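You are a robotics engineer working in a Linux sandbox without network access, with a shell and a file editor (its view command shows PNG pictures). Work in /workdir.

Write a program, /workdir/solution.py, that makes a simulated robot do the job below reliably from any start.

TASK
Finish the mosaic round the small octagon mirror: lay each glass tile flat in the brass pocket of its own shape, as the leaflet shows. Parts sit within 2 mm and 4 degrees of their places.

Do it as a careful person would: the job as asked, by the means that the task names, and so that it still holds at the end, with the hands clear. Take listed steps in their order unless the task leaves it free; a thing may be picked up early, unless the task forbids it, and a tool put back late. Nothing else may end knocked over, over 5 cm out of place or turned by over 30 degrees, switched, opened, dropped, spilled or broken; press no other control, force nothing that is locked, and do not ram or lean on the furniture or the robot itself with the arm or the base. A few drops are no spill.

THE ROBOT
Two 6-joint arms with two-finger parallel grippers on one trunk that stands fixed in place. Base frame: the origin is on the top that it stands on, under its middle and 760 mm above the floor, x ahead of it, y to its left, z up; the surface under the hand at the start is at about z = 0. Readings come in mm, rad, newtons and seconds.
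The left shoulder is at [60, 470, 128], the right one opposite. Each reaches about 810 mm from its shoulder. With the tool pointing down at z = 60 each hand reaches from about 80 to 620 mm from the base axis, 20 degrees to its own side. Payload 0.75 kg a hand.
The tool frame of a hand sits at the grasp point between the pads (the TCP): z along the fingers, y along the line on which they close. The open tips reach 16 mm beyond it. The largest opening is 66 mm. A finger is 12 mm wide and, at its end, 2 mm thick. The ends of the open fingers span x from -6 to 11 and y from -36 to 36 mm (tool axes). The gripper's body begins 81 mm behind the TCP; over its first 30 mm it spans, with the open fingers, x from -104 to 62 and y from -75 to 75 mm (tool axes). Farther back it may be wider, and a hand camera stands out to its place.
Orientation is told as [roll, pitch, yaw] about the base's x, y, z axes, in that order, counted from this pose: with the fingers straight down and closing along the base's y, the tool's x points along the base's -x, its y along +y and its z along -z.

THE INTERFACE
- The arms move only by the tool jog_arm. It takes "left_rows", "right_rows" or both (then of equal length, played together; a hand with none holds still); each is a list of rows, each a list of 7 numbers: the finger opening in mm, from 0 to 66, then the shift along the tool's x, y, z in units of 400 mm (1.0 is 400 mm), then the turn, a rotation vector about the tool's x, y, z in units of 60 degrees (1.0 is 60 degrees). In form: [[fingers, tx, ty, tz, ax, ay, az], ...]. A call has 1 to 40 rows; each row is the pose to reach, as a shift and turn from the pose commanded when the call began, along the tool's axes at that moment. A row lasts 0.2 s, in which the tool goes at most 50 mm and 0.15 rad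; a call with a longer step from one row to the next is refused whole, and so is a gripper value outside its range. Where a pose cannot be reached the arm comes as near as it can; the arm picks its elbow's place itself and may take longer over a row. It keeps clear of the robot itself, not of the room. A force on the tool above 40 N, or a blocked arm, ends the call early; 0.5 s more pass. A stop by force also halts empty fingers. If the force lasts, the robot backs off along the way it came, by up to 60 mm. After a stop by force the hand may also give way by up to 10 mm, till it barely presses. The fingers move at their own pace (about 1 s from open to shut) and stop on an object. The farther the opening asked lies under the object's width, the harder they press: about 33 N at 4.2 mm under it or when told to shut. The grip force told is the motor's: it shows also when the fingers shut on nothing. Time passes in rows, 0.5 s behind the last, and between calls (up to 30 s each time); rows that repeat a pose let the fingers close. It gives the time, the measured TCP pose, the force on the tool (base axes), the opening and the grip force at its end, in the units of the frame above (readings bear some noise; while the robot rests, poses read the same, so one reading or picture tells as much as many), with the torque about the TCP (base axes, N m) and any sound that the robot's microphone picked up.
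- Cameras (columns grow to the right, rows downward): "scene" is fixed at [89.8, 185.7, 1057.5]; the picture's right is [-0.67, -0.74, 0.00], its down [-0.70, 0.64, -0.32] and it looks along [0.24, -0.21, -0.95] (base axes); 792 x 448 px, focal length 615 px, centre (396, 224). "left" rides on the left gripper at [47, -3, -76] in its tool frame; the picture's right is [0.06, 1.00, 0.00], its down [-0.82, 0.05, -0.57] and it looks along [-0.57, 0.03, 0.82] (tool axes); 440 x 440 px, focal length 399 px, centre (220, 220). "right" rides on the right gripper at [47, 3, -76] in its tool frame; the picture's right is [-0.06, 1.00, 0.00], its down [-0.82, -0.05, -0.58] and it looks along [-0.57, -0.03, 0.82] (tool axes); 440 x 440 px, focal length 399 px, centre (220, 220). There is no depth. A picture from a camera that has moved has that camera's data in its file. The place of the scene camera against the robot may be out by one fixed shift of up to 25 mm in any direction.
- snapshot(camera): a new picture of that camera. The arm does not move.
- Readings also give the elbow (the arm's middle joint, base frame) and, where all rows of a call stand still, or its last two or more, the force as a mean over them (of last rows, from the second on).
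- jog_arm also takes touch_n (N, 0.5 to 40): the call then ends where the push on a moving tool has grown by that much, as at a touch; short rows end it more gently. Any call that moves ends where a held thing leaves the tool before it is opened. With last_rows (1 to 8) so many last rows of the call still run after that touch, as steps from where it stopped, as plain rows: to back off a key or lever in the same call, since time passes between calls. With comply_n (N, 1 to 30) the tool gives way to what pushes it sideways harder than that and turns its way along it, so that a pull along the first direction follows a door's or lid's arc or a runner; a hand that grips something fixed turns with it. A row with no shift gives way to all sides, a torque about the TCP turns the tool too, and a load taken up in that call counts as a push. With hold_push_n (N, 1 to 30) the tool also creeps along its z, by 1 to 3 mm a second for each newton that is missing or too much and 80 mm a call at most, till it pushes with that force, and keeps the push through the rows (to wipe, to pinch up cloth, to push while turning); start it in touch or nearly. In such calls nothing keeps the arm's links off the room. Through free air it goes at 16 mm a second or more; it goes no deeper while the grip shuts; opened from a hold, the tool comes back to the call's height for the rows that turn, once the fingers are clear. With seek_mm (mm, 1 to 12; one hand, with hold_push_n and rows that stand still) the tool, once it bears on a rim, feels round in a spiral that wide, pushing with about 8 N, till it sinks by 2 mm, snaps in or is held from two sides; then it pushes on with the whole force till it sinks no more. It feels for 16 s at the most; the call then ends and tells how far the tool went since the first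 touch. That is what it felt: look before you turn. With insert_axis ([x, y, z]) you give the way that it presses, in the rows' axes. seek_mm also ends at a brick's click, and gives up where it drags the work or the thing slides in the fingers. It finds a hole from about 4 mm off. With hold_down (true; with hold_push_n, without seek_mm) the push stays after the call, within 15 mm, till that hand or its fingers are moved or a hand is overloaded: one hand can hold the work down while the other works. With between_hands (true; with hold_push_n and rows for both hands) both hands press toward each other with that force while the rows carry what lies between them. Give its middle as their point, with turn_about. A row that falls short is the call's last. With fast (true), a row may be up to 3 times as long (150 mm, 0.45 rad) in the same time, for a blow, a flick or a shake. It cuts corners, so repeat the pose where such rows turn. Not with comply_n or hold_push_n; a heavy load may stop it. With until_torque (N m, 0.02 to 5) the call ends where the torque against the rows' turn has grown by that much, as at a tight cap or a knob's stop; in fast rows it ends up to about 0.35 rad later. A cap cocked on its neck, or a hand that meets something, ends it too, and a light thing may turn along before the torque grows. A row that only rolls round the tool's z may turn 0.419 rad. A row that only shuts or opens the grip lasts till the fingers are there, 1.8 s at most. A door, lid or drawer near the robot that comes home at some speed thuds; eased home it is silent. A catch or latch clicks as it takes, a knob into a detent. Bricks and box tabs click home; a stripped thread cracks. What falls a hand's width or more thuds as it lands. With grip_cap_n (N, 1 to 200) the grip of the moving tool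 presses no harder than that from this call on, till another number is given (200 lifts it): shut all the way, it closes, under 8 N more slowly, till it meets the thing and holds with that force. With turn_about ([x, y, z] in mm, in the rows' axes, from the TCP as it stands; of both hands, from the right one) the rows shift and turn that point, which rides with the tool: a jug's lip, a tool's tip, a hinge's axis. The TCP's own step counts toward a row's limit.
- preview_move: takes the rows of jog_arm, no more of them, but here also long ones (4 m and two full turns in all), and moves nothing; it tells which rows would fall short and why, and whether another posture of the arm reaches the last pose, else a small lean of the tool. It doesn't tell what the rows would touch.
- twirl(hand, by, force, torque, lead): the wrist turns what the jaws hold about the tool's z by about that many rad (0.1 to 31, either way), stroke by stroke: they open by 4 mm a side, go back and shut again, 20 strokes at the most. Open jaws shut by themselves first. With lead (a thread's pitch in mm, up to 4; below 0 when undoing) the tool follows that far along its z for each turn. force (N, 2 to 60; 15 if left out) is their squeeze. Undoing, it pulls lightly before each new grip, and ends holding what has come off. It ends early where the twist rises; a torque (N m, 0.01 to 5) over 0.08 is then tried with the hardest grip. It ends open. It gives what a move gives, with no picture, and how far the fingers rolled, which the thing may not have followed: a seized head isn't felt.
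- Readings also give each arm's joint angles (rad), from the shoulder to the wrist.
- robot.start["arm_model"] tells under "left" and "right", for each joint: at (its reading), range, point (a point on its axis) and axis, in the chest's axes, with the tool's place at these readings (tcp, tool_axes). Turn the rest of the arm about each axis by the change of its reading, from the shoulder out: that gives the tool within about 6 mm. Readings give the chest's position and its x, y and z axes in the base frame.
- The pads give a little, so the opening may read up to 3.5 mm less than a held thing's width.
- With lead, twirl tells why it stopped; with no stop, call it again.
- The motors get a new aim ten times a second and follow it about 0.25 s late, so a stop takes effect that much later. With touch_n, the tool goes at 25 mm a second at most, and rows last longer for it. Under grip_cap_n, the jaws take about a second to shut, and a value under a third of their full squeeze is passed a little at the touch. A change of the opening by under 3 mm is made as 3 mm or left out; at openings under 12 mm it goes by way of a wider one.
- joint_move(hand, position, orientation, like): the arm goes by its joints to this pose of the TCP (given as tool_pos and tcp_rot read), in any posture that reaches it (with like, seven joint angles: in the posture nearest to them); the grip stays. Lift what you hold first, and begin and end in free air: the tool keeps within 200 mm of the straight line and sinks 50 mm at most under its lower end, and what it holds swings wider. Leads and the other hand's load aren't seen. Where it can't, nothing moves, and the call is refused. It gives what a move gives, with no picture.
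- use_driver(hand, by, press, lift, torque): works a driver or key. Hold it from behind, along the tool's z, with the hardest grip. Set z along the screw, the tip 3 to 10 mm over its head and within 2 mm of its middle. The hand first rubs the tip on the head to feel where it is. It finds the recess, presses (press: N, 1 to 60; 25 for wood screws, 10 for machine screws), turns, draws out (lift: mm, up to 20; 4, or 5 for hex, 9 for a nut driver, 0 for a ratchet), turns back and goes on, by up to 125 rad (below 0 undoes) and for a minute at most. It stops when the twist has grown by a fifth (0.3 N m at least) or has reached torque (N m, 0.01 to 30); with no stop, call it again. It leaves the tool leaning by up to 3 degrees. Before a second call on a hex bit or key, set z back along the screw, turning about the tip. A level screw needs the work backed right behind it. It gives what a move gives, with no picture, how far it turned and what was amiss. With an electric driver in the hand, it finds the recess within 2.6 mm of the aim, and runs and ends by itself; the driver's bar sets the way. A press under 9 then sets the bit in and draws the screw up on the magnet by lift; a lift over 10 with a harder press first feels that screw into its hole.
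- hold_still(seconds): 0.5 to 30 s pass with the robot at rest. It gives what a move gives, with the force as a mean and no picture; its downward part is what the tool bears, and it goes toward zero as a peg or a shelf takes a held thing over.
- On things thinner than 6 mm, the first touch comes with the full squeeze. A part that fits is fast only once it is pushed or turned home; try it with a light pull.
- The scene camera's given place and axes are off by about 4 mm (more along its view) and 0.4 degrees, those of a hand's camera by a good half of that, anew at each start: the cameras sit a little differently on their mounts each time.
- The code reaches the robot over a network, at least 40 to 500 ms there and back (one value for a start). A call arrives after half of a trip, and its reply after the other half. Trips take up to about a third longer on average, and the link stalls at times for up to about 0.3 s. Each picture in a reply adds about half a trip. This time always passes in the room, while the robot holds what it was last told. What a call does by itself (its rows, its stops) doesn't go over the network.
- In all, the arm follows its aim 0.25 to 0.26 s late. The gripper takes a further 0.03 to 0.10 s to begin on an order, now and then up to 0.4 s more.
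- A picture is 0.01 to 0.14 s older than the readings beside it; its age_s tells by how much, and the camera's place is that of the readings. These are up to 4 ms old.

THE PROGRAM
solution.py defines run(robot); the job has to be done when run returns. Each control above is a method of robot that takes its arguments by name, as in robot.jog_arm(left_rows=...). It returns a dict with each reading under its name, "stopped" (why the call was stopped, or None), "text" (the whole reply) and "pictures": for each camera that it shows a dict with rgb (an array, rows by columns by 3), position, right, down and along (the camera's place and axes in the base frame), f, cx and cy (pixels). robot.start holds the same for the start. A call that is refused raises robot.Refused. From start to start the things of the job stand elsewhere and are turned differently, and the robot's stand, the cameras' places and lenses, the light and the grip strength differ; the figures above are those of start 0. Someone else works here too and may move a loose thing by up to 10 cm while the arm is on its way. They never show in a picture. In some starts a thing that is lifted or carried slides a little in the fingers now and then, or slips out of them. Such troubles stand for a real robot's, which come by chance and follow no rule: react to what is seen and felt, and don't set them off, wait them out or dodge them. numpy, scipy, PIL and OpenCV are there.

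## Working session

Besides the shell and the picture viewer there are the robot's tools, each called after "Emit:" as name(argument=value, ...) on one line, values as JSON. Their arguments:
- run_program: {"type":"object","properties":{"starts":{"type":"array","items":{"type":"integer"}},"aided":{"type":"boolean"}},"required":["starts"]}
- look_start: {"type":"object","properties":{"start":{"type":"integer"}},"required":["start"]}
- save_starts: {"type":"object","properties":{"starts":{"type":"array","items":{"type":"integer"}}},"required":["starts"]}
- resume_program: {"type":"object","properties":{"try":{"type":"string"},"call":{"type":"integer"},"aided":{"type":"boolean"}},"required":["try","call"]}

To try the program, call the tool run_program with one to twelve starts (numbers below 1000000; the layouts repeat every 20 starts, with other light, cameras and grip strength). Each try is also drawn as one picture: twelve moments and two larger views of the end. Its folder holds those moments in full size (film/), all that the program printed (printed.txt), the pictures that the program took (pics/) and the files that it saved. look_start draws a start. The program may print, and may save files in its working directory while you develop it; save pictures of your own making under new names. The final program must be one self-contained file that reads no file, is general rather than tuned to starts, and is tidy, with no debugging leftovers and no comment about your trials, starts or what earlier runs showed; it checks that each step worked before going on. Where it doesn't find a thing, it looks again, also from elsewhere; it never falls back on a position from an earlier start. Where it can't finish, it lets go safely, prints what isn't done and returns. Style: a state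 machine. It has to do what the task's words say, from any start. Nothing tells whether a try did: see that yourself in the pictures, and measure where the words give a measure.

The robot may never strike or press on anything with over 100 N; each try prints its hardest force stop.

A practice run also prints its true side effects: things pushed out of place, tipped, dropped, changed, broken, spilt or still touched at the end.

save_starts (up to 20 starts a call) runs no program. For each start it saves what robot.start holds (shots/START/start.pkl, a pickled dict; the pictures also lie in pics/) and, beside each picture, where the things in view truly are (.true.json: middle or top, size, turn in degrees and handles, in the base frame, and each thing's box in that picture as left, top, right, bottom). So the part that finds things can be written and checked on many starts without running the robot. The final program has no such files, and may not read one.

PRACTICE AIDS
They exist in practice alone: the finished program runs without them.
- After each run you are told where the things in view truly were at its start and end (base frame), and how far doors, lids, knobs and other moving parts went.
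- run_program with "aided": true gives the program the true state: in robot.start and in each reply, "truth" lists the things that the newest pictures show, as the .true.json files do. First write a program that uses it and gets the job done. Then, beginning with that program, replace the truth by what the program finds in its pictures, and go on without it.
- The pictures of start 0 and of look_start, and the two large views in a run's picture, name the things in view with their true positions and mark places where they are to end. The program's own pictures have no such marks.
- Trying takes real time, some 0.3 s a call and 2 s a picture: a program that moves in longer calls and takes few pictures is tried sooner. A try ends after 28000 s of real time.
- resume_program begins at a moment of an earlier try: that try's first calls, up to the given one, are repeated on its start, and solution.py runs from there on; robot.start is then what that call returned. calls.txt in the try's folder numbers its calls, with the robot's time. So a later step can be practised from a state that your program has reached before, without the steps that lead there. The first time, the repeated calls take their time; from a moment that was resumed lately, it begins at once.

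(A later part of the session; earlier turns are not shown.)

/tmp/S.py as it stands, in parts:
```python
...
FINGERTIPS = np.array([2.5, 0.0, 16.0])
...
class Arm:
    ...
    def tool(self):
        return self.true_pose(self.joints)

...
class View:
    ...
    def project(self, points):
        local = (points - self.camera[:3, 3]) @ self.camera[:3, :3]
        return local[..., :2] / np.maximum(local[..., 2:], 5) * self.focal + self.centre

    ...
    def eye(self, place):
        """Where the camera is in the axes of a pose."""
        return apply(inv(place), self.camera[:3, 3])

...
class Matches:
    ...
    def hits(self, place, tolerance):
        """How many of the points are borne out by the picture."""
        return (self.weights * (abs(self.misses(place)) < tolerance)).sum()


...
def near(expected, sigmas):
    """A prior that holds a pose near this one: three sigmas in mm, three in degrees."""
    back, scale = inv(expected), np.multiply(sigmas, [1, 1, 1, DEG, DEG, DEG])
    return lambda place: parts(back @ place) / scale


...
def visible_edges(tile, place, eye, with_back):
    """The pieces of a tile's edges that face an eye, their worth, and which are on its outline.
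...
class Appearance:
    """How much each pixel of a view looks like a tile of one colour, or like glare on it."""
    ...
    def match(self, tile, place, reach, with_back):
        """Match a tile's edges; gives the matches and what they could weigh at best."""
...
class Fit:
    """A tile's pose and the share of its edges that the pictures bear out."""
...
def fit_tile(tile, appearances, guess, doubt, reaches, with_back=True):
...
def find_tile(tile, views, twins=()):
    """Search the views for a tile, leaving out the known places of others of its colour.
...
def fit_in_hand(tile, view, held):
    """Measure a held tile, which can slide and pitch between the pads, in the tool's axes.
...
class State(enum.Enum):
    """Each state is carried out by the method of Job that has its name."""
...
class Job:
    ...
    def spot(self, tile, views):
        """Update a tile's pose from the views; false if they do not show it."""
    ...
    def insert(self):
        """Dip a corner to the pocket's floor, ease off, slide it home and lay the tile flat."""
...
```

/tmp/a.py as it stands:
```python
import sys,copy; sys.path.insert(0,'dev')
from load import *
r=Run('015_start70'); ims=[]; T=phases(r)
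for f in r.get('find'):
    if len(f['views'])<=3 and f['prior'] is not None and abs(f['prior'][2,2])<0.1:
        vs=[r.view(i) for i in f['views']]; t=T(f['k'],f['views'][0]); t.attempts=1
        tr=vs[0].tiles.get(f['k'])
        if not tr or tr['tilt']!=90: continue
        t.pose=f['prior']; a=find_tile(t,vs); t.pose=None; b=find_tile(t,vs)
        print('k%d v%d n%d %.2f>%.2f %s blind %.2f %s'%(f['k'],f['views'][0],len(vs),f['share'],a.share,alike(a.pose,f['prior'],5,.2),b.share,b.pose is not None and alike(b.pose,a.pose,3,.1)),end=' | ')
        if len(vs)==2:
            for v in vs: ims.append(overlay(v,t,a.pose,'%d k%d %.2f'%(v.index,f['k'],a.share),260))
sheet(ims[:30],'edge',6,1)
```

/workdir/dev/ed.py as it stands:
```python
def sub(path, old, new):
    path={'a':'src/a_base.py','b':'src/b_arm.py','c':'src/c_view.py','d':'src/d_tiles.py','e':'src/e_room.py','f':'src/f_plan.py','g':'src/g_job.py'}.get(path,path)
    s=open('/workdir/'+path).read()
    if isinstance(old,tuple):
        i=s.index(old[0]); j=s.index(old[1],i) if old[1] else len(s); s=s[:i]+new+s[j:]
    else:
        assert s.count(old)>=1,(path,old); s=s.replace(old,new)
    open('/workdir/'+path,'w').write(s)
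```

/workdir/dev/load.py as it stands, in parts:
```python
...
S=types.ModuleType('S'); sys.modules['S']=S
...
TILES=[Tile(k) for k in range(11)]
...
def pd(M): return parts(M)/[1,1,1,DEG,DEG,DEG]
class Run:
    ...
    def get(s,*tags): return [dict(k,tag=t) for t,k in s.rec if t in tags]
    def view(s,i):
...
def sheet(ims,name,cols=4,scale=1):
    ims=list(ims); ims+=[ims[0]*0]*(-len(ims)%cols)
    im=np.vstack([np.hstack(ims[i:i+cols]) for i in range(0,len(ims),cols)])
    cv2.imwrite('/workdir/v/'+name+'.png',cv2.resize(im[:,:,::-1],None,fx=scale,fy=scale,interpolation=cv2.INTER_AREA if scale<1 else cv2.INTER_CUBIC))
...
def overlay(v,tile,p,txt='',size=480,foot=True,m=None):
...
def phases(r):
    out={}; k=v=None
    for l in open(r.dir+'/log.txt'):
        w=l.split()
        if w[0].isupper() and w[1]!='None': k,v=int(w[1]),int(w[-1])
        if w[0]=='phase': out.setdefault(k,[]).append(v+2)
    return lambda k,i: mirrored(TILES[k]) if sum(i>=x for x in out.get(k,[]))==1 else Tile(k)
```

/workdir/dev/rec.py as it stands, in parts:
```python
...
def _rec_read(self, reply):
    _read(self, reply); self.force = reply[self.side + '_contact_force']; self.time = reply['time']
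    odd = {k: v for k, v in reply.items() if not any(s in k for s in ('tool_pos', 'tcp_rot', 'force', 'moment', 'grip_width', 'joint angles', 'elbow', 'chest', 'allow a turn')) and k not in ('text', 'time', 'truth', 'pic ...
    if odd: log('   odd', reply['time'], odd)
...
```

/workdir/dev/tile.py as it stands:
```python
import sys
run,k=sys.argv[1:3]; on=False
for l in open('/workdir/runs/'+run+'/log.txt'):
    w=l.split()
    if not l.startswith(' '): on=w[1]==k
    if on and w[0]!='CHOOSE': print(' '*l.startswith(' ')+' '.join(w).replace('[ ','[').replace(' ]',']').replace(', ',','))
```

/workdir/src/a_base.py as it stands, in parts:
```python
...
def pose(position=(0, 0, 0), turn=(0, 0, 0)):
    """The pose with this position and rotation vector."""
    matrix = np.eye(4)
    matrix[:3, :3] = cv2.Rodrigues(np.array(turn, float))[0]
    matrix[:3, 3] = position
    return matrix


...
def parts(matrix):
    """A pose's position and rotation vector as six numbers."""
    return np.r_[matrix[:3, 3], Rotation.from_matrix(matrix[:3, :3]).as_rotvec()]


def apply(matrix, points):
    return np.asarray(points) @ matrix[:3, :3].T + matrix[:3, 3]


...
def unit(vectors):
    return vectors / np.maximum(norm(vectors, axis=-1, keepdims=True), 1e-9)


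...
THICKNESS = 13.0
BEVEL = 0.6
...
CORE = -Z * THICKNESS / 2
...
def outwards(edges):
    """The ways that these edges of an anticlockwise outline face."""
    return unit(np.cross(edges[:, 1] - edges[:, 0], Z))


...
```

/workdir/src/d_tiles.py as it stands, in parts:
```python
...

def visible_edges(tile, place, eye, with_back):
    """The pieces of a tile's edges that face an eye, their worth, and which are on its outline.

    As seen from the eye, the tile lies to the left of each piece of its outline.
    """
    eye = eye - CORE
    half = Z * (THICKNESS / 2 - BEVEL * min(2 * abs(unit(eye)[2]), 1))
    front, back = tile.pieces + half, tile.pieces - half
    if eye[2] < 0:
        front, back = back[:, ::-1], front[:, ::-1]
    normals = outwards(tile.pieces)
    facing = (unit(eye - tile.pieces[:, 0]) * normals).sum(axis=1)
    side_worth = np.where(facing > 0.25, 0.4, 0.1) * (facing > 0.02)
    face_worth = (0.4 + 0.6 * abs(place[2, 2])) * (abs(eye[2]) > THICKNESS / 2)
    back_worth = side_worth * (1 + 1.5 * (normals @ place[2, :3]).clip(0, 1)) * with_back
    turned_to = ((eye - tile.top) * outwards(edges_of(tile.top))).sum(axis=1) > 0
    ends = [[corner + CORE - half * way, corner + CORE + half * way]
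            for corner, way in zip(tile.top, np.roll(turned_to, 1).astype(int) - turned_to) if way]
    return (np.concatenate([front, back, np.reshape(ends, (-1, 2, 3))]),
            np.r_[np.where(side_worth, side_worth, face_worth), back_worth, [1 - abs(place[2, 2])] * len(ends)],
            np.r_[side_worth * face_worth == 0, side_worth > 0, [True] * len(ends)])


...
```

View /workdir/v/edge.png

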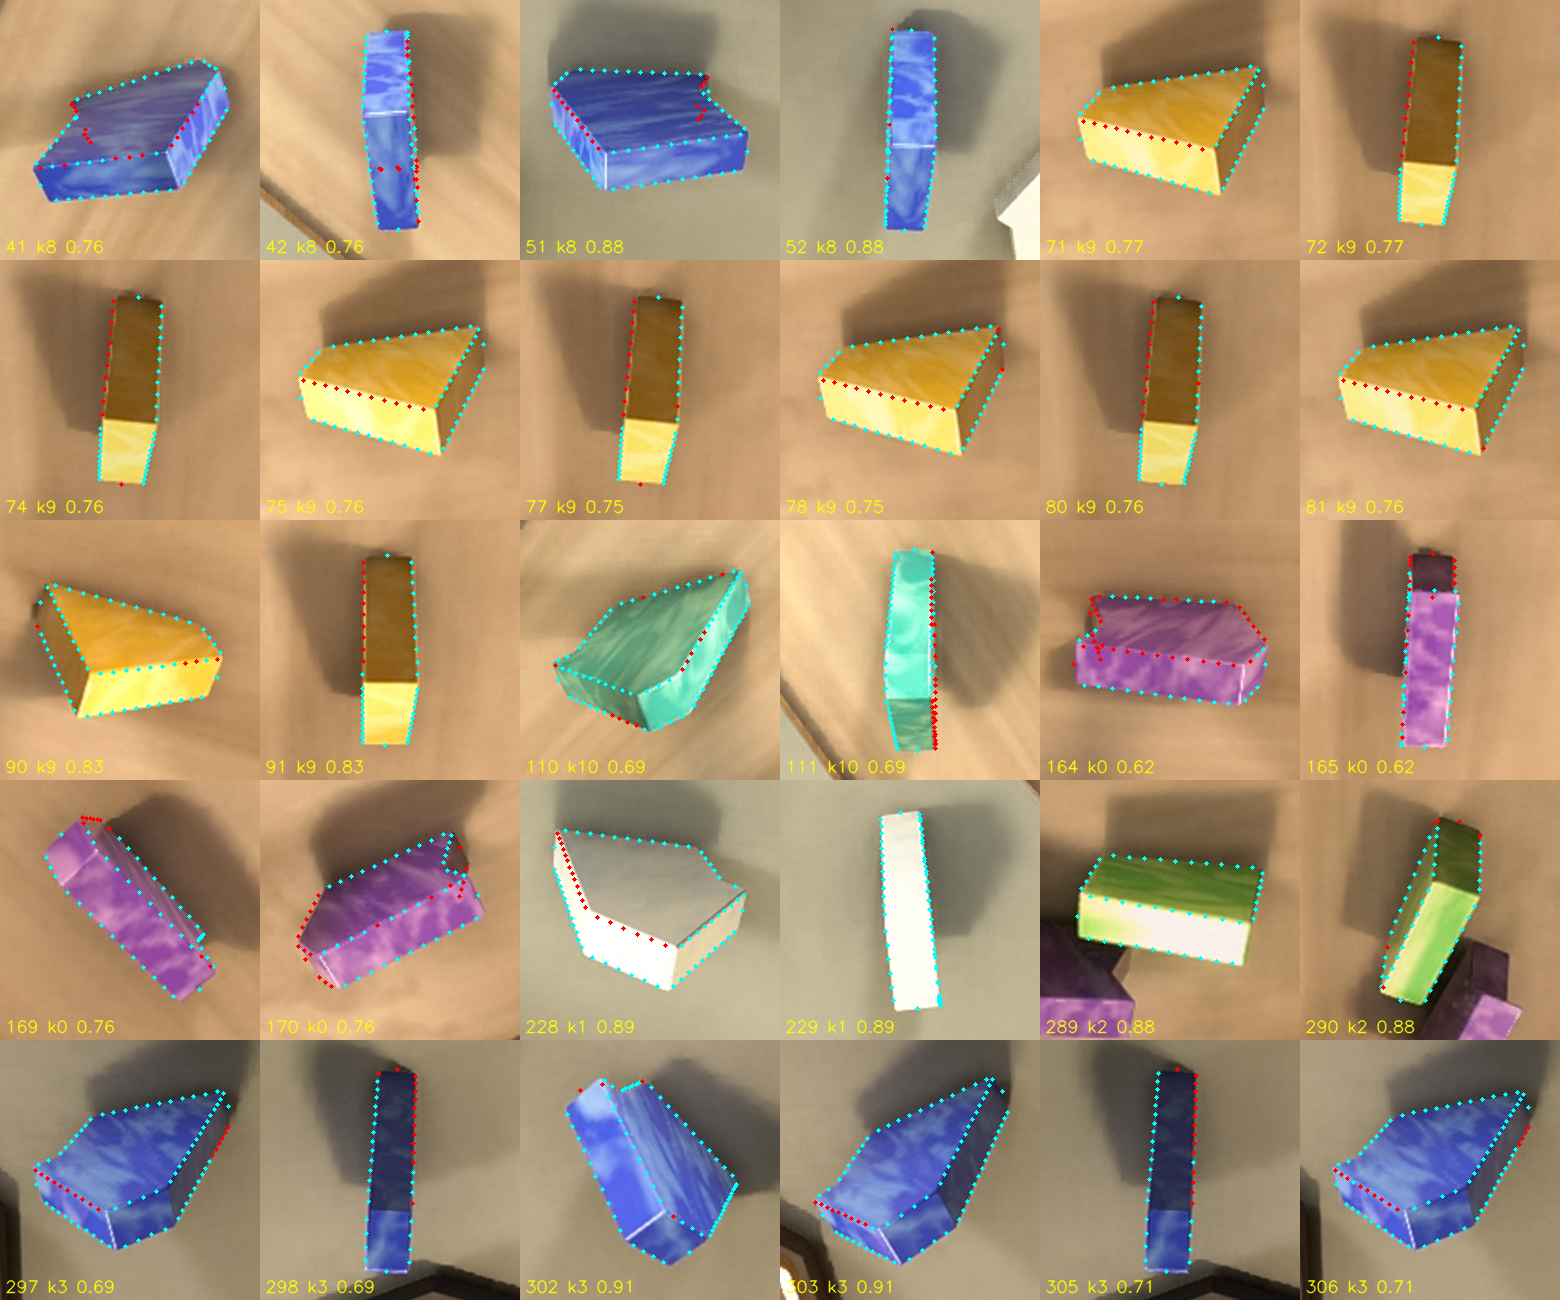

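```bash
cd /workdir && cat > /tmp/e.py <<'E'
import sys; sys.path.insert(0,'dev')
from ed import sub
sub('d',('''    eye = eye - CORE
''','class Appearance'),'''    eye, level = eye - CORE, abs(place[2, 2])
    half = Z * (THICKNESS / 2 - BEVEL * np.clip(2 * abs(unit(eye)[2]), 0.4, 1))
    front, back = tile.pieces + half, tile.pieces - half
    if eye[2] < 0:
        front, back = back[:, ::-1], front[:, ::-1]
    normals = outwards(tile.pieces)
    facing = (unit(eye - tile.pieces[:, 0]) * normals).sum(axis=1)
    side = np.where(facing > 0.25, 0.4, 0.1) * (facing > 0.02)
    lit_side = side * (1 + 1.5 * (normals @ place[2, :3]).clip(0, 1))
    face_shows = abs(eye[2]) > THICKNESS
    face = np.where(side, side * (0.25 + 0.75 * level), 0.5 + 0.5 * level) if face_shows else lit_side
    swing = np.cross(unit(tile.top - eye), eye)[:, 2]
    ends = tile.top[[swing.argmax(), swing.argmin()], None] + CORE + [(-half, half), (half, -half)]
    return (np.concatenate([front, back, ends]), np.r_[face, lit_side * with_back, 1 - level, 1 - level],
            np.r_[side * face_shows == 0, side > 0, True, True])


''')
sub('d','''    return Fit(place, sum(match.hits(place, 1.2) for match in matches) / (sum(worths) + 2))''','''    tolerance = 1.7 - 0.5 * abs(place[2, 2])
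    return Fit(place, sum(match.hits(place, tolerance) for match in matches) / (sum(worths) + 2))''')
sub('a','''        self.seated = False
''','''        self.found = False
        self.seated = False
''')
sub('g','''            if not tile.seated and not self.spot(tile, views):
                tile.pose = None
''','''            tile.found = tile.seated or self.spot(tile, views)
''')
sub('g','State.SEARCH if self.tile.pose is None else State.LOCATE','State.LOCATE if self.tile.found else State.SEARCH')
sub('g','''        if self.tile.pose is None:
            self.tile.attempts += 3''','''        if not self.tile.found:
            self.tile.attempts += 3''')
E
python /tmp/e.py; python /tmp/a.py | sed 's/True/T/g; s/False/F/g; s/blind/b/g' | head; cat > /tmp/b.py <<'E'
import sys,copy; sys.path.insert(0,'dev')
from load import *
r=Run('015_start70'); ims=[]; T=phases(r)
# direction check
t=TILES[8]; v=r.view(41); p=[f for f in r.get('find') if f['views'][0]==41][0]['pose']
e=visible_edges(t,p,v.eye(p),True)[0][-2:]; px=v.project(apply(p,e)); c=v.project(apply(p,CORE)); n=unit(px[:,1]-px[:,0])[:,::-1]*(1,-1); print('inside>0',((c-px[:,0])*n).sum(1))
last=None
for f in r.get('hand','find'):
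    if f['tag']=='find':
        if len(f['views'])==2 and f['share']>0.7 and abs(f['pose'][2,2])<0.2:
            i=f['views'][1]+1; t=T(f['k'],i); p=fit_tile(t,[Appearance(r.view(j),t.colour) for j in f['views']],f['pose'],near(f['pose'],(8,8,10,12,12,10)),(5,3,2.5)).pose
            o=fit_tile(t,[Appearance(r.view(i),t.colour)],p,near(p,(2,2,.3,.3,.3,2)),(14,8,4,3,2.5)); L=pose(turn=parts(inv(p))[3:])
            d=near(p@L,(2,2,.3,.3,.3,2)); o2=fit_tile(t,[Appearance(r.view(i),t.colour)],p,lambda q:d(q@L),(14,8,4,3,2.5))
            print('there',f['k'],i,'%.2f'%o.share,pd(inv(p)@o.pose).round(1),'%.2f'%o2.share,pd(inv(p)@o2.pose).round(1))
    elif r.meta[f['index']]['width']<20:
        t=T(f['k'],f['index']); o=fit_in_hand(t,r.view(f['index']),f['hold']); print('hand',f['k'],f['index'],'%.2f>%.2f'%(f['share'],o.share),pd(pose(-FINGERTIPS)@o.pose@inv(f['hold'])@pose(FINGERTIPS)).round())
E
python /tmp/b.py | head -60
```

```text
k8 v41 n2 0.70>0.71 T b 0.71 T | k8 v51 n2 0.84>0.78 T b 0.78 T | k9 v71 n2 0.75>0.82 T b 0.82 T | k9 v74 n2 0.73>0.83 T b 0.64 F | k9 v77 n2 0.83>0.83 T b 0.67 F | k9 v80 n2 0.76>0.81 T b 0.66 F | k9 v90 n2 0.82>0.85 T b 0.67 F | k10 v110 n2 0.68>0.59 T b 0.57 F | k10 v112 n3 0.58>0.71 T b 0.71 T | k0 v164 n2 0.54>0.53 T b 0.34 F | k0 v166 n3 0.70>0.68 T b 0.67 F | k0 v169 n2 0.69>0.75 T b 0.75 T | k0 v171 n3 0.58>0.56 T b 0.57 F | k1 v228 n2 0.81>0.76 T b 0.76 T | k2 v289 n2 0.78>0.87 F b 0.87 T | k3 v297 n2 0.62>0.66 T b 0.66 T | k3 v299 n3 0.80>0.63 T b 0.67 F | k3 v302 n2 0.92>0.89 T b 0.89 T | k3 v305 n2 0.57>0.65 T b 0.49 F | k3 v307 n3 0.70>0.65 T b 0.56 F | k3 v332 n2 0.52>0.64 T b 0.76 F | k3 v334 n3 0.80>0.64 T b 0.64 T | k3 v337 n2 0.86>0.88 T b 0.88 T | k3 v340 n2 0.58>0.67 T b 0.67 T | k3 v342 n3 0.74>0.62 T b 0.55 F | k3 v345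 n2 0.88>0.84 T b 0.83 T | k4 v353 n2 0.75>0.88 F b 0.88 T | k4 v366 n2 0.74>0.84 T b 0.81 F | k7 v444 n2 0.62>0.73 T b 0.40 F | k7 v446 n3 0.66>0.81 T b 0.43 F | k6 v498 n2 0.78>0.83 T b 0.83 T | k6 v508 n2 0.82>0.85 T b 0.84 T | k6 v511 n2 0.63>0.80 T b 0.80 T | k6 v513 n3 0.80>0.74 F b 0.74 T | k6 v516 n2 0.68>0.80 F b 0.80 T | k6 v518 n3 0.77>0.75 F b 0.75 T | k6 v521 n2 0.74>0.79 F b 0.79 T | inside>0 [-57.38 -58.34]
there 8 43 0.47 [ 0.6 -0.5 -0.1  0.2  0.  -0.3] 0.46 [ 0.   0.  -0.2  0.2  0.1 -0. ]
hand 8 44 0.63>0.46 [1. 0. 1. 1. 1. 1.]
hand 8 45 0.66>0.62 [-6. -0.  6.  2. 26. -2.]
there 8 53 0.69 [-0.6 -0.7 -0.1  0.  -0.2  1. ] 0.70 [ 0.  -0.4 -0.   0.1 -0.1  0.1]
hand 8 54 0.64>0.65 [-2.  0.  4. -0. -1.  0.]
hand 8 55 0.67>0.70 [-1. -1.  8.  0.  1.  1.]
there 9 73 0.72 [-0.3 -0.7  0.1 -0.1 -0.1  0.1] 0.74 [-0.1 -0.1  0.2 -0.1 -0.   0. ]
there 9 76 0.70 [ 1.1  2.3  0.3 -0.1  0.2 -0.4] 0.71 [ 1.   1.   0.3 -0.1  0.2 -0. ]
there 9 79 0.73 [ 1.   2.2  0.2 -0.1  0.2 -0.7] 0.71 [ 0.2  0.4  0.1 -0.2  0.  -0. ]
there 9 82 0.73 [-0.1 -0.1  0.1 -0.1 -0.1  0.2] 0.74 [-0.1 -0.1  0.1 -0.1 -0.1 -0. ]
hand 9 83 0.55>0.73 [ 0.  0.  3.  0. -0.  0.]
hand 9 84 0.54>0.66 [-4.  0.  4.  0.  6.  1.]
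there 9 92 0.77 [-0.9  1.  -0.3 -0.  -0.   1.5] 0.77 [-0.7  0.5 -0.3 -0.1 -0.1  0.1]
hand 9 93 0.55>0.75 [ 1.  0.  4.  1. -1. -0.]
hand 9 94 0.58>0.56 [ 3.  0.  6. -1.  1. -0.]
there 1 230 0.61 [-0.2  0.7 -0.   0.  -0.  -0.3] 0.61 [-0.1  0.2  0.   0.1  0.1 -0.1]
hand 1 231 0.66>0.71 [-3. -0.  2.  1. -1. -0.]
hand 1 232 0.68>0.34 [-3. -0.  2. -0. -1.  0.]
there 2 291 0.67 [ 4.6 -3.6  0.6  0.2  0.2  0.1] 0.52 [ 0.1 -0.7  0.3 -1.   0.2  0. ]
there 3 304 0.55 [-0.1 -1.9  0.3  0.1  0.  -0.4] 0.55 [ 0.1 -0.3  0.3  0.   0.  -0.1]
there 3 339 0.57 [ 0.1 -1.9  0.3  0.2  0.1 -0.7] 0.55 [ 0.3 -0.2  0.2  0.1  0.1 -0.1]
there 3 347 0.54 [ 0.1 -2.2  0.3  0.1  0.1 -0.6] 0.53 [ 0.3 -0.2  0.2  0.1 -0.1 -0.1]
there 4 355 0.79 [ 0.3 -2.2  0.   0.1  0.  -1.1] 0.79 [ 0.4 -0.4 -0.1  0.   0.1  0. ]
hand 4 356 0.75>0.59 [-2. -0. -2. -1. -0.  0.]
hand 4 357 0.73>0.52 [-0. -0.  2. -0. -1.  1.]
there 4 368 0.78 [-0.3  2.2 -0.  -0.2 -0.   1. ] 0.81 [ 0.7  0.7  0.1 -0.1 -0.2 -0.1]
hand 4 369 0.77>0.57 [ 0. -0. -2. -0.  0. -0.]
hand 4 370 0.72>0.57 [-0. -0. -0. -0. -1. -0.]
there 6 500 0.71 [ 0.7 -0.8 -0.1  0.2  0.1 -0.4] 0.71 [ 0.9 -0.5 -0.1  0.3  0.2 -0. ]
hand 6 501 0.62>0.53 [-2. -0.  3.  1.  0.  0.]
hand 6 502 0.52>0.58 [ -3.  -0.   2.   1. -34.   2.]
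there 6 510 0.66 [1.1 0.7 0.2 0.  0.1 0.3] 0.71 [ 0.7  0.5  0.3 -0.2  0.1 -0. ]
there 6 523 0.71 [ 0.9  0.4 -0.1 -0.1 -0.4 -2.1] 0.70 [ 0.3  0.2 -0.1  0.3 -0.6 -0.1]
hand 6 524 0.72>0.57 [-2. -0.  2.  0.  0.  1.]
hand 6 525 0.66>0.59 [-1.  0.  2. -0.  1. -1.]
```

```bash
cd /workdir && for k in 1 4 6; do python dev/tile.py 015_start70 $k | grep -v "miss\|LIFT\|frame\|^GRASP\|^RELAY" | sed 's/ t [0-9.]* w [0-9.]*//; s/ F \[.*//' | cut -c1-110 | head -52; done
```

```text
LOCATE 1 right v 218
 find 1 0.97 [243.6 -167.8 22. -0.1 -0.1 113.2] ([242.0,-163.0,16.0],23.0,0)
 phase 1
 plan 50.24 right [245.4 -173.6 31.5 -0.1 -0.1 68.2] pitch 0.0 att -1.0 w 48.01 64.01
 there 0.93 [-0.2 -0.3 0. -0.1 0. -0.]
 hand 0.73 [-0.4 -0.2 0.1 0.3 -1.1 -0.1] w 46.8
 relay [210. -240. 9. 0. 180. 0.]
 hand 0.89 [-0.3 -0.4 -0. -0.3 0.3 -0.3] w 46.8
LOCATE 1 right v 223
 find 1 0.95 [210. -238.9 9.2 -0.3 -179.8 -1.1] ([216.0,-243.0,16.0],-90.0,0)
 plan 43.12 right [209.1 -239.7 28.1 -46.1 18.7 128.2] pitch 40.0 att 0.0 w 42.6 58.6
 there 0.92 [0.6 -0. 0.8 -0.2 0.1 0.1]
 hand 0.82 [-0.3 -0.1 -2.1 -0.6 2.1 0.9] w 42.1
 relay [214.9 -244.2 35.6 94.9 16. 61.9]
 hand 0.77 [-0.6 -0.6 0.8 -0.7 -1.2 0.] w 41.7
LOCATE 1 right v 228
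 find 1 0.81 [215.4 -244.6 36.5 95. 15.8 61.3] ([207.0,-246.0,31.0],49.0,90)
 plan 8.0 right [212.2 -238.5 63.5 0.1 0.2 49.1] pitch 90.0 att 0.64 w 13.0 29.0
 there 0.7 [-1.5 4.3 -0.1 1. 0.4 -1.6]
 hand 0.66 [0.1 1.2 0. -0.2 -0.6 -3.7] w 12.5
 relay [266.2 -146.8 37.7 9.4 -55.7 -92.9]
 hand 0.68 [-0.6 0.1 -0.1 -0.1 0.1 -0.4] w 12.5
LOCATE 1 right v 233
 find 1 0.88 [278.2 -163.4 21.8 0.2 0.4 -99.6] ([277.0,-159.0,16.0],171.0,180)
 phase 2
 plan 43.12 right [277.5 -164.2 27.6 19.3 37.1 -52.2] pitch 40.0 att 0.0 w 42.6 58.6
 there 0.96 [0. 1.3 -0.1 -0.1 -0.2 -0.2]
 hand 0.77 [1. -0.5 -0.2 -0.4 1.5 0.3] w 41.7
 relay [98.5 -150. 26.6 91.1 -51.7 -90.7]
 hand 0.61 [0.1 0.3 0.2 -0.1 -3.3 -0.4] w 41.7
LOCATE 1 right v 238
 find 1 0.88 [58.8 -137.8 0.6 -139.4 113.6 -0.3] ([61.0,-145.0,7.0],12.0,180)
 plan 50.89 right [56.9 -132. 23.1 0.1 -0.2 -33.4] pitch 0.0 att -1.0 w 48.01 64.01
 there 0.77 [-0.5 0.1 0.6 -0.1 0. -0.]
 hand 0.73 [1.4 -0.2 -1.7 -0.9 -1. -0.2] w 46.8
 relay [210. -240. 9. -61.6 169.1 0.]
 hand 0.8 [-0.7 -0.2 1.5 -0.5 -2.3 -0.2] w 46.8
LOCATE 1 right v 243
 find 1 0.91 [212.3 -238.8 9.3 58.9 -169. 0.5] ([208.0,-246.0,16.0],-51.0,180)
 plan 43.12 right [213.7 -238.5 28.2 -29. 33.7 79.9] pitch 40.0 att 0.0 w 42.6 58.6
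 there 0.91 [-0.3 0.4 0.9 -0.2 -0.4 -0.2]
 hand 0.76 [-0.7 -0.3 -1.6 0.3 0.5 -1.5] w 42.1
 relay [98.5 -150. 26.6 91.1 -51.7 -90.7]
 hand 0.56 [0.2 0. -0.5 0.3 -2.6 -0.3] w 42.1
LOCATE 1 right v 248
 find 1 0.88 [52.9 -151.5 0.1 -134.8 118.4 -0.2] ([55.0,-159.0,7.0],7.0,180)
 plan 50.46 right [59.3 -155.4 22.7 -0.5 -0.7 142.4] pitch 0.0 att -1.0 w 42.6 58.6
 there 0.93 [0.1 0.2 0.5 -0.2 0.2 -0.1]
 hand 0.89 [-0.6 -0. -0. -0.3 -0.8 0.2] w 41.7
 relay [105. -210. 0. 61.6 169.1 -0.]
 hand 0.77 [-0.5 -0.4 0.5 -0.3 0.6 0.] w 41.7
LOCATE 1 right v 253
LOCATE 4 left v 348
 odd 1705.7 {'stops so far': '4,the hardest at 56 N'}
 odd 1708.8 {'stops so far': '4,the hardest at 56 N'}
 odd 1711.2 {'stops so far': '4,the hardest at 56 N'}
 odd 1714.5 {'stops so far': '4,the hardest at 56 N'}
 find 4 0.95 [471.7 -225.1 22. -0.4 -0.6 -141.7] ([468.0,-231.0,16.0],128.0,0)
 phase 1
 plan 43.94 right [477.5 -238.2 28. 17.5 37.1 -49.7] pitch 40.0 att 0.0 w 52.84 66.0
 odd 1720.3 {'stops so far': '4,the hardest at 56 N'}
 odd 1722.2 {'stops so far': '4,the hardest at 56 N'}
 there 0.93 [0.2 1. -0.4 0. -0.1 -0.2]
 odd 1723.3 {'stops so far': '4,the hardest at 56 N'}
 odd 1724.9 {'stops so far': '4,the hardest at 56 N'}
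 odd 1725.8 {'stops so far': '4,the hardest at 56 N'}
 odd 1726.8 {'stops so far': '4,the hardest at 56 N'}
 odd 1727.8 {'stops so far': '4,the hardest at 56 N'}
 odd 1729.1 {'stops so far': '4,the hardest at 56 N'}
 odd 1731.5 {'stops so far': '4,the hardest at 56 N'}
 hand 0.83 [0.1 -0.4 0.7 -0.1 -0. 0.2] w 51.9
 relay [213.6 -245.4 25.1 82.7 36.6 15.7]
 odd 1737.5 {'stops so far': '4,the hardest at 56 N'}
 hand 0.89 [-0.2 -0.1 0.5 0.1 -0.7 0.] w 51.9
 odd 1741.1 {'stops so far': '4,the hardest at 56 N'}
 odd 1742.3 {'stops so far': '4,the hardest at 56 N'}
 odd 1744.0 {'stops so far': '4,the hardest at 56 N'}
LOCATE 4 right v 353
 odd 1746.0 {'stops so far': '4,the hardest at 56 N'}
 odd 1748.6 {'stops so far': '4,the hardest at 56 N'}
 odd 1751.9 {'stops so far': '4,the hardest at 56 N'}
 find 4 0.75 [204.7 -234.5 25.3 -78.5 -43.4 7.6] ([206.0,-244.0,26.0],-146.0,90)
 plan 8.0 right [210.6 -238.5 47.1 0.2 0.6 33.8] pitch 90.0 att 0.64 w 13.0 29.0
 odd 1754.1 {'stops so far': '4,the hardest at 56 N'}
 odd 1755.9 {'stops so far': '4,the hardest at 56 N'}
 there 0.79 [-0.7 -0.1 0.3 0.9 -0.1 0.1]
 odd 1757.0 {'stops so far': '4,the hardest at 56 N'}
 odd 1758.5 {'stops so far': '4,the hardest at 56 N'}
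 odd 1759.5 {'stops so far': '4,the hardest at 56 N'}
 odd 1760.5 {'stops so far': '4,the hardest at 56 N'}
 odd 1761.8 {'stops so far': '4,the hardest at 56 N'}
 odd 1764.4 {'stops so far': '4,the hardest at 56 N'}
 hand 0.75 [-0.7 0.4 -4.3 -1.6 9.2 -0.2] w 12.1
 relay [205.5 -117.9 29.4 -36.3 -35.8 37.4]
 odd 1769.4 {'stops so far': '4,the hardest at 56 N'}
 hand 0.73 [-0.1 -0. -1.4 -0.3 -0.7 -0.] w 12.1
 odd 1773.1 {'stops so far': '4,the hardest at 56 N'}
 odd 1774.3 {'stops so far': '4,the hardest at 56 N'}
 odd 1776.1 {'stops so far': '4,the hardest at 56 N'}
LOCATE 4 right v 358
 odd 1777.9 {'stops so far': '4,the hardest at 56 N'}
 odd 1780.3 {'stops so far': '4,the hardest at 56 N'}
 odd 1783.5 {'stops so far': '4,the hardest at 56 N'}
 find 4 0.97 [219.1 -121.6 9.5 144.9 105.9 0.1] ([218.0,-127.0,16.0],162.0,0)
LOCATE 6 right v 493
 odd 2397.9 {'stops so far': '4,the hardest at 56 N'}
 odd 2401.2 {'stops so far': '4,the hardest at 56 N'}
 find 6 0.96 [466.9 -53.4 22.6 -1.1 -0.3 -61.6] ([467.0,-58.0,16.0],-151.0,0)
 phase 1
 plan 45.62 right [462. -70.8 28.8 36. 26.8 -101.9] pitch 40.0 att 0.0 w 42.6 58.6
 odd 2407.8 {'stops so far': '4,the hardest at 56 N'}
 odd 2410.6 {'stops so far': '4,the hardest at 56 N'}
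 odd 2412.9 {'stops so far': '4,the hardest at 56 N'}
 there 0.88 [-0.1 0.6 0.4 -0.1 0.2 -0.1]
 odd 2414.0 {'stops so far': '4,the hardest at 56 N'}
 odd 2414.9 {'stops so far': '4,the hardest at 56 N'}
 odd 2416.5 {'stops so far': '4,the hardest at 56 N'}
 odd 2417.4 {'stops so far': '4,the hardest at 56 N'}
 odd 2418.4 {'stops so far': '4,the hardest at 56 N'}
 odd 2419.8 {'stops so far': '4,the hardest at 56 N'}
 odd 2422.4 {'stops so far': '4,the hardest at 56 N'}
 hand 0.89 [-0.5 -0.2 -0.2 0.1 1.4 -0.] w 41.3
 relay [215.7 -243.1 30.5 -36.2 93.2 -76.6]
 odd 2428.7 {'stops so far': '4,the hardest at 56 N'}
 hand 0.84 [1.3 -0.3 3.6 -0.7 -1. -0.2] w 41.3
 odd 2432.2 {'stops so far': '4,the hardest at 56 N'}
 odd 2433.3 {'stops so far': '4,the hardest at 56 N'}
 odd 2435.1 {'stops so far': '4,the hardest at 56 N'}
LOCATE 6 right v 498
 odd 2436.9 {'stops so far': '4,the hardest at 56 N'}
 odd 2439.7 {'stops so far': '4,the hardest at 56 N'}
 odd 2442.9 {'stops so far': '4,the hardest at 56 N'}
 find 6 0.78 [215.5 -239.4 30.7 -36.6 93.5 -75.3] ([210.0,-237.0,32.0],-118.0,90)
 plan 8.0 right [211. -234.5 55.1 0.8 -0.1 62.] pitch 90.0 att 0.64 w 13.0 29.0
 odd 2445.2 {'stops so far': '4,the hardest at 56 N'}
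 odd 2446.7 {'stops so far': '4,the hardest at 56 N'}
 there 0.65 [0.3 -4.7 -0.1 -0.5 0.2 0.6]
 odd 2447.8 {'stops so far': '4,the hardest at 56 N'}
 odd 2449.3 {'stops so far': '4,the hardest at 56 N'}
 odd 2450.3 {'stops so far': '4,the hardest at 56 N'}
 odd 2451.7 {'stops so far': '4,the hardest at 56 N'}
 odd 2454.1 {'stops so far': '4,the hardest at 56 N'}
 hand 0.62 [1.7 0.4 1.1 -1. 40.4 -1.6] w 12.1
 relay [206.7 -236.3 33.8 -51.2 -10.2 56.]
 odd 2457.6 {'stops so far': '4,the hardest at 56 N'}
 odd 2462.9 {'stops so far': '4,the hardest at 56 N'}
 odd 2464.7 {'stops so far': '4,the hardest at 56 N'}
 hand 0.52 [0.5 0.3 -0.2 0.1 0. 0.1] w 12.1
 odd 2469.2 {'stops so far': '4,the hardest at 56 N'}
 odd 2470.3 {'stops so far': '4,the hardest at 56 N'}
 odd 2472.1 {'stops so far': '4,the hardest at 56 N'}
LOCATE 6 right v 503
 odd 2473.9 {'stops so far': '4,the hardest at 56 N'}
 odd 2476.7 {'stops so far': '4,the hardest at 56 N'}
 odd 2482.0 {'stops so far': '4,the hardest at 56 N'}
 odd 2485.6 {'stops so far': '4,the hardest at 56 N'}
```

```bash
cd /workdir && sed -i "s/'allow a turn')/'allow a turn', 'stops so far')/" dev/rec.py && sed -i 's/\[(-half, half), (half, -half)\]/[(half, -half), (-half, half)]/' src/d_tiles.py && cat > /tmp/a2.py <<'E'
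import sys,copy; sys.path.insert(0,'dev')
import load
from load import *
r=Run('015_start70'); T=phases(r); cases=[]
for f in r.get('find'):
    if len(f['views'])<=3 and f['prior'] is not None and abs(f['prior'][2,2])<0.1:
        vs=[r.view(i) for i in f['views']]; t=T(f['k'],f['views'][0]); tr=vs[0].tiles.get(f['k'])
        if tr and tr['tilt']==90 and f['views'][0] not in (74,77,80,332,334,337,340,342,345,516,518,521): cases.append((t,[Appearance(v,t.colour) for v in vs],f['prior']))
src=load.src; i=src.index('def visible_edges'); j=src.index('class Appearance')
print(' '*4,' '.join('%2d'%c[0].number for c in cases))
for lo in ('0.0','0.4','0.7','1'):
    exec(src[i:j].replace('0.4, 1))',lo+', 1))'),S.__dict__)
    s=[S.fit_tile(t,a,p,near(p,(8,8,10,12,12,10)),(12,8,5,3,2.5)).share for t,a,p in cases]
    print('%4s'%lo,' '.join('%2d'%(100*x) for x in s),np.mean(s).round(3))
E
python /tmp/a2.py | head;  python /tmp/a.py | sed 's/True/T/g; s/False/F/g; s/blind/b/g' | head -3;  python /tmp/b.py | cut -c1-52 | paste - - | head -30
```

```text
      8  8  9  9 10 10  0  0  0  0  1  2  3  3  3  3  3  4  4  7  7  6  6  6  6
 0.0 80 84 82 83 64 63 56 73 77 53 83 30 69 70 93 69 68 96 87 73 85 86 87 82 91 0.759
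 0.4 76 81 84 86 62 62 56 73 77 64 78 34 67 67 93 67 68 95 86 72 86 85 87 81 87 0.754
 0.7 74 79 85 86 64 76 55 71 78 66 73 32 67 66 93 67 65 96 89 71 85 86 88 77 84 0.754
   1 70 72 76 82 63 75 56 82 76 64 70 28 66 66 94 68 66 95 88 69 76 73 82 78 81 0.731
k8 v41 n2 0.70>0.76 T b 0.76 T | k8 v51 n2 0.84>0.82 T b 0.82 T | k9 v71 n2 0.75>0.85 T b 0.84 T | k9 v74 n2 0.73>0.85 T b 0.69 F | k9 v77 n2 0.83>0.85 T b 0.71 F | k9 v80 n2 0.76>0.84 T b 0.68 F | k9 v90 n2 0.82>0.87 T b 0.70 F | k10 v110 n2 0.68>0.62 T b 0.58 F | k10 v112 n3 0.58>0.76 T b 0.76 T | k0 v164 n2 0.54>0.57 T b 0.33 F | k0 v166 n3 0.70>0.74 T b 0.74 T | k0 v169 n2 0.69>0.78 T b 0.78 T | k0 v171 n3 0.58>0.65 T b 0.65 T | k1 v228 n2 0.81>0.78 T b 0.78 T | k2 v289 n2 0.78>0.89 F b 0.89 T | k3 v297 n2 0.62>0.68 T b 0.68 T | k3 v299 n3 0.80>0.67 T b 0.60 F | k3 v302 n2 0.92>0.94 T b 0.94 T | k3 v305 n2 0.57>0.67 T b 0.47 F | k3 v307 n3 0.70>0.68 T b 0.59 F | k3 v332 n2 0.52>0.66 T b 0.77 F | k3 v334 n3 0.80>0.69 T b 0.69 T | k3 v337 n2 0.86>0.91 T b 0.91 T | k3 v340 n2 0.58>0.69 T b 0.68 T | k3 v342 n3 0.74>0.66 T b 0.58 F | k3 v345 n2 0.88>0.89 T b 0.89 T | k4 v353 n2 0.75>0.88 F b 0.88 T | k4 v366 n2 0.74>0.87 T b 0.82 F | k7 v444 n2 0.62>0.72 T b 0.50 F | k7 v446 n3 0.66>0.86 T b 0.41 F | k6 v498 n2 0.78>0.86 T b 0.86 T | k6 v508 n2 0.82>0.88 T b 0.87 T | k6 v511 n2 0.63>0.82 T b 0.82 T | k6 v513 n3 0.80>0.88 F b 0.88 T | k6 v516 n2 0.68>0.82 F b 0.82 T | k6 v518 n3 0.77>0.86 F b 0.86 T | k6 v521 n2 0.74>0.84 F b 0.84 T | inside>0 [57.38 58.34]	there 8 43 0.52 [-0.3  0.3 -0.2  0.2  0.1  0. ] 0.51
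hand 8 44 0.63>0.47 [0. 0. 1. 0. 0. 0.]	hand 8 45 0.66>0.66 [ -3.  -0.   9.   1. -39.  -0.]
there 8 53 0.69 [-0.  -0.8 -0.1  0.1 -0.   0.3] 0.68	hand 8 54 0.64>0.66 [-2.  0.  4. -0. -1.  0.]
hand 8 55 0.67>0.69 [-1. -1.  9.  0.  1.  1.]	there 9 73 0.73 [ 0.3  0.4  0.2 -0.1  0.1 -0.5] 0.75
there 9 76 0.73 [ 0.5  2.   0.2 -0.1  0.1  1.2] 0.72	there 9 79 0.73 [ 0.2  1.3  0.1 -0.2  0.1  0.3] 0.73
there 9 82 0.75 [ 0.5  0.8  0.1 -0.1  0.2 -0.7] 0.77	hand 9 83 0.55>0.76 [ 1.  0.  3.  0. -0.  0.]
hand 9 84 0.54>0.67 [-4.  0.  4.  0.  6.  1.]	there 9 92 0.78 [-0.3  0.5 -0.3 -0.1 -0.1 -0. ] 0.78
hand 9 93 0.55>0.75 [ 1.  0.  4.  1. -0. -0.]	hand 9 94 0.58>0.48 [ 1. -0.  4. -1.  0.  1.]
there 1 230 0.63 [-0.2  0.7 -0.   0.  -0.  -0.3] 0.6	hand 1 231 0.66>0.70 [-3. -0.  2.  1. -1. -0.]
hand 1 232 0.68>0.44 [-6. -1.  5. -0.  1. -0.]	there 2 291 0.71 [ 4.5 -3.7  0.6  0.1  0.2  0.2] 0.5
there 3 304 0.58 [-0.2 -1.8  0.3  0.2  0.  -0.5] 0.5	there 3 339 0.59 [ 0.1 -1.9  0.3  0.2  0.1 -0.6] 0.5
there 3 347 0.56 [ 0.1 -2.1  0.3  0.1  0.  -0.6] 0.5	there 4 355 0.80 [ 0.8 -2.   0.   0.1  0.1 -1. ] 0.8
hand 4 356 0.75>0.61 [-2. -0. -2. -1. -0.  0.]	hand 4 357 0.73>0.53 [-1. -0.  2. -0. -1.  1.]
there 4 368 0.79 [-1.6  1.6 -0.1 -0.2  0.   1.1] 0.8	hand 4 369 0.77>0.62 [-0. -0. -1. -0. -2. -0.]
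hand 4 370 0.72>0.58 [-0. -0. -0. -0. -1. -0.]	there 6 500 0.72 [-0.  -1.1 -0.2  0.2 -0.1  0.5] 0.7
hand 6 501 0.62>0.52 [-2. -0.  3.  1.  0.  0.]	hand 6 502 0.52>0.59 [ -4.  -0.   2.   1. -35.   1.]
there 6 510 0.75 [ 0.5  0.   0.2 -0.1  0.2 -3. ] 0.7	there 6 523 0.75 [ 0.5  0.6  0.1 -0.  -0.4 -1.4] 0.7
hand 6 524 0.72>0.62 [-2. -0.  2.  0.  0.  1.]	hand 6 525 0.66>0.71 [ 1. -1.  5.  2.  7.  0.]
```

```bash
cd /workdir && cat > /tmp/c.py <<'E'
import sys,copy; sys.path.insert(0,'dev')
from load import *
r=Run('015_start70'); ims=[]; T=phases(r)
for f in r.get('find'):
    if f['views'][0] in (110,164,297):
        vs=[r.view(i) for i in f['views']]; t=T(f['k'],f['views'][0]); t.attempts=1; t.pose=f['prior']; a=find_tile(t,vs)
        for v in vs:
            ims.append(overlay(v,t,a.pose,'%d k%d %.2f'%(v.index,f['k'],a.share),320))
            m,w=Appearance(v,t.colour).match(t,a.pose,2.5,True); print(v.index,'worth %.1f weights %.1f hits %.1f'%(w,m.weights.sum(),m.hits(a.pose,1.7)))
for f in r.get('hand'):
    if f['index'] in (45,55,232,502):
        t=T(f['k'],f['index']); v=r.view(f['index']); o=fit_in_hand(t,v,f['hold']); ims.append(overlay(v,t,v.tool@o.pose,v.index,320))
sheet(ims,'edge',5,1)
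E
python /tmp/c.py | head
```

```text
110 worth 36.5 weights 26.3 hits 26.2
111 worth 44.9 weights 27.9 hits 26.7
164 worth 27.3 weights 20.5 hits 18.9
165 worth 29.4 weights 14.4 hits 14.4
297 worth 35.3 weights 28.4 hits 28.0
298 worth 28.0 weights 17.1 hits 16.1
```

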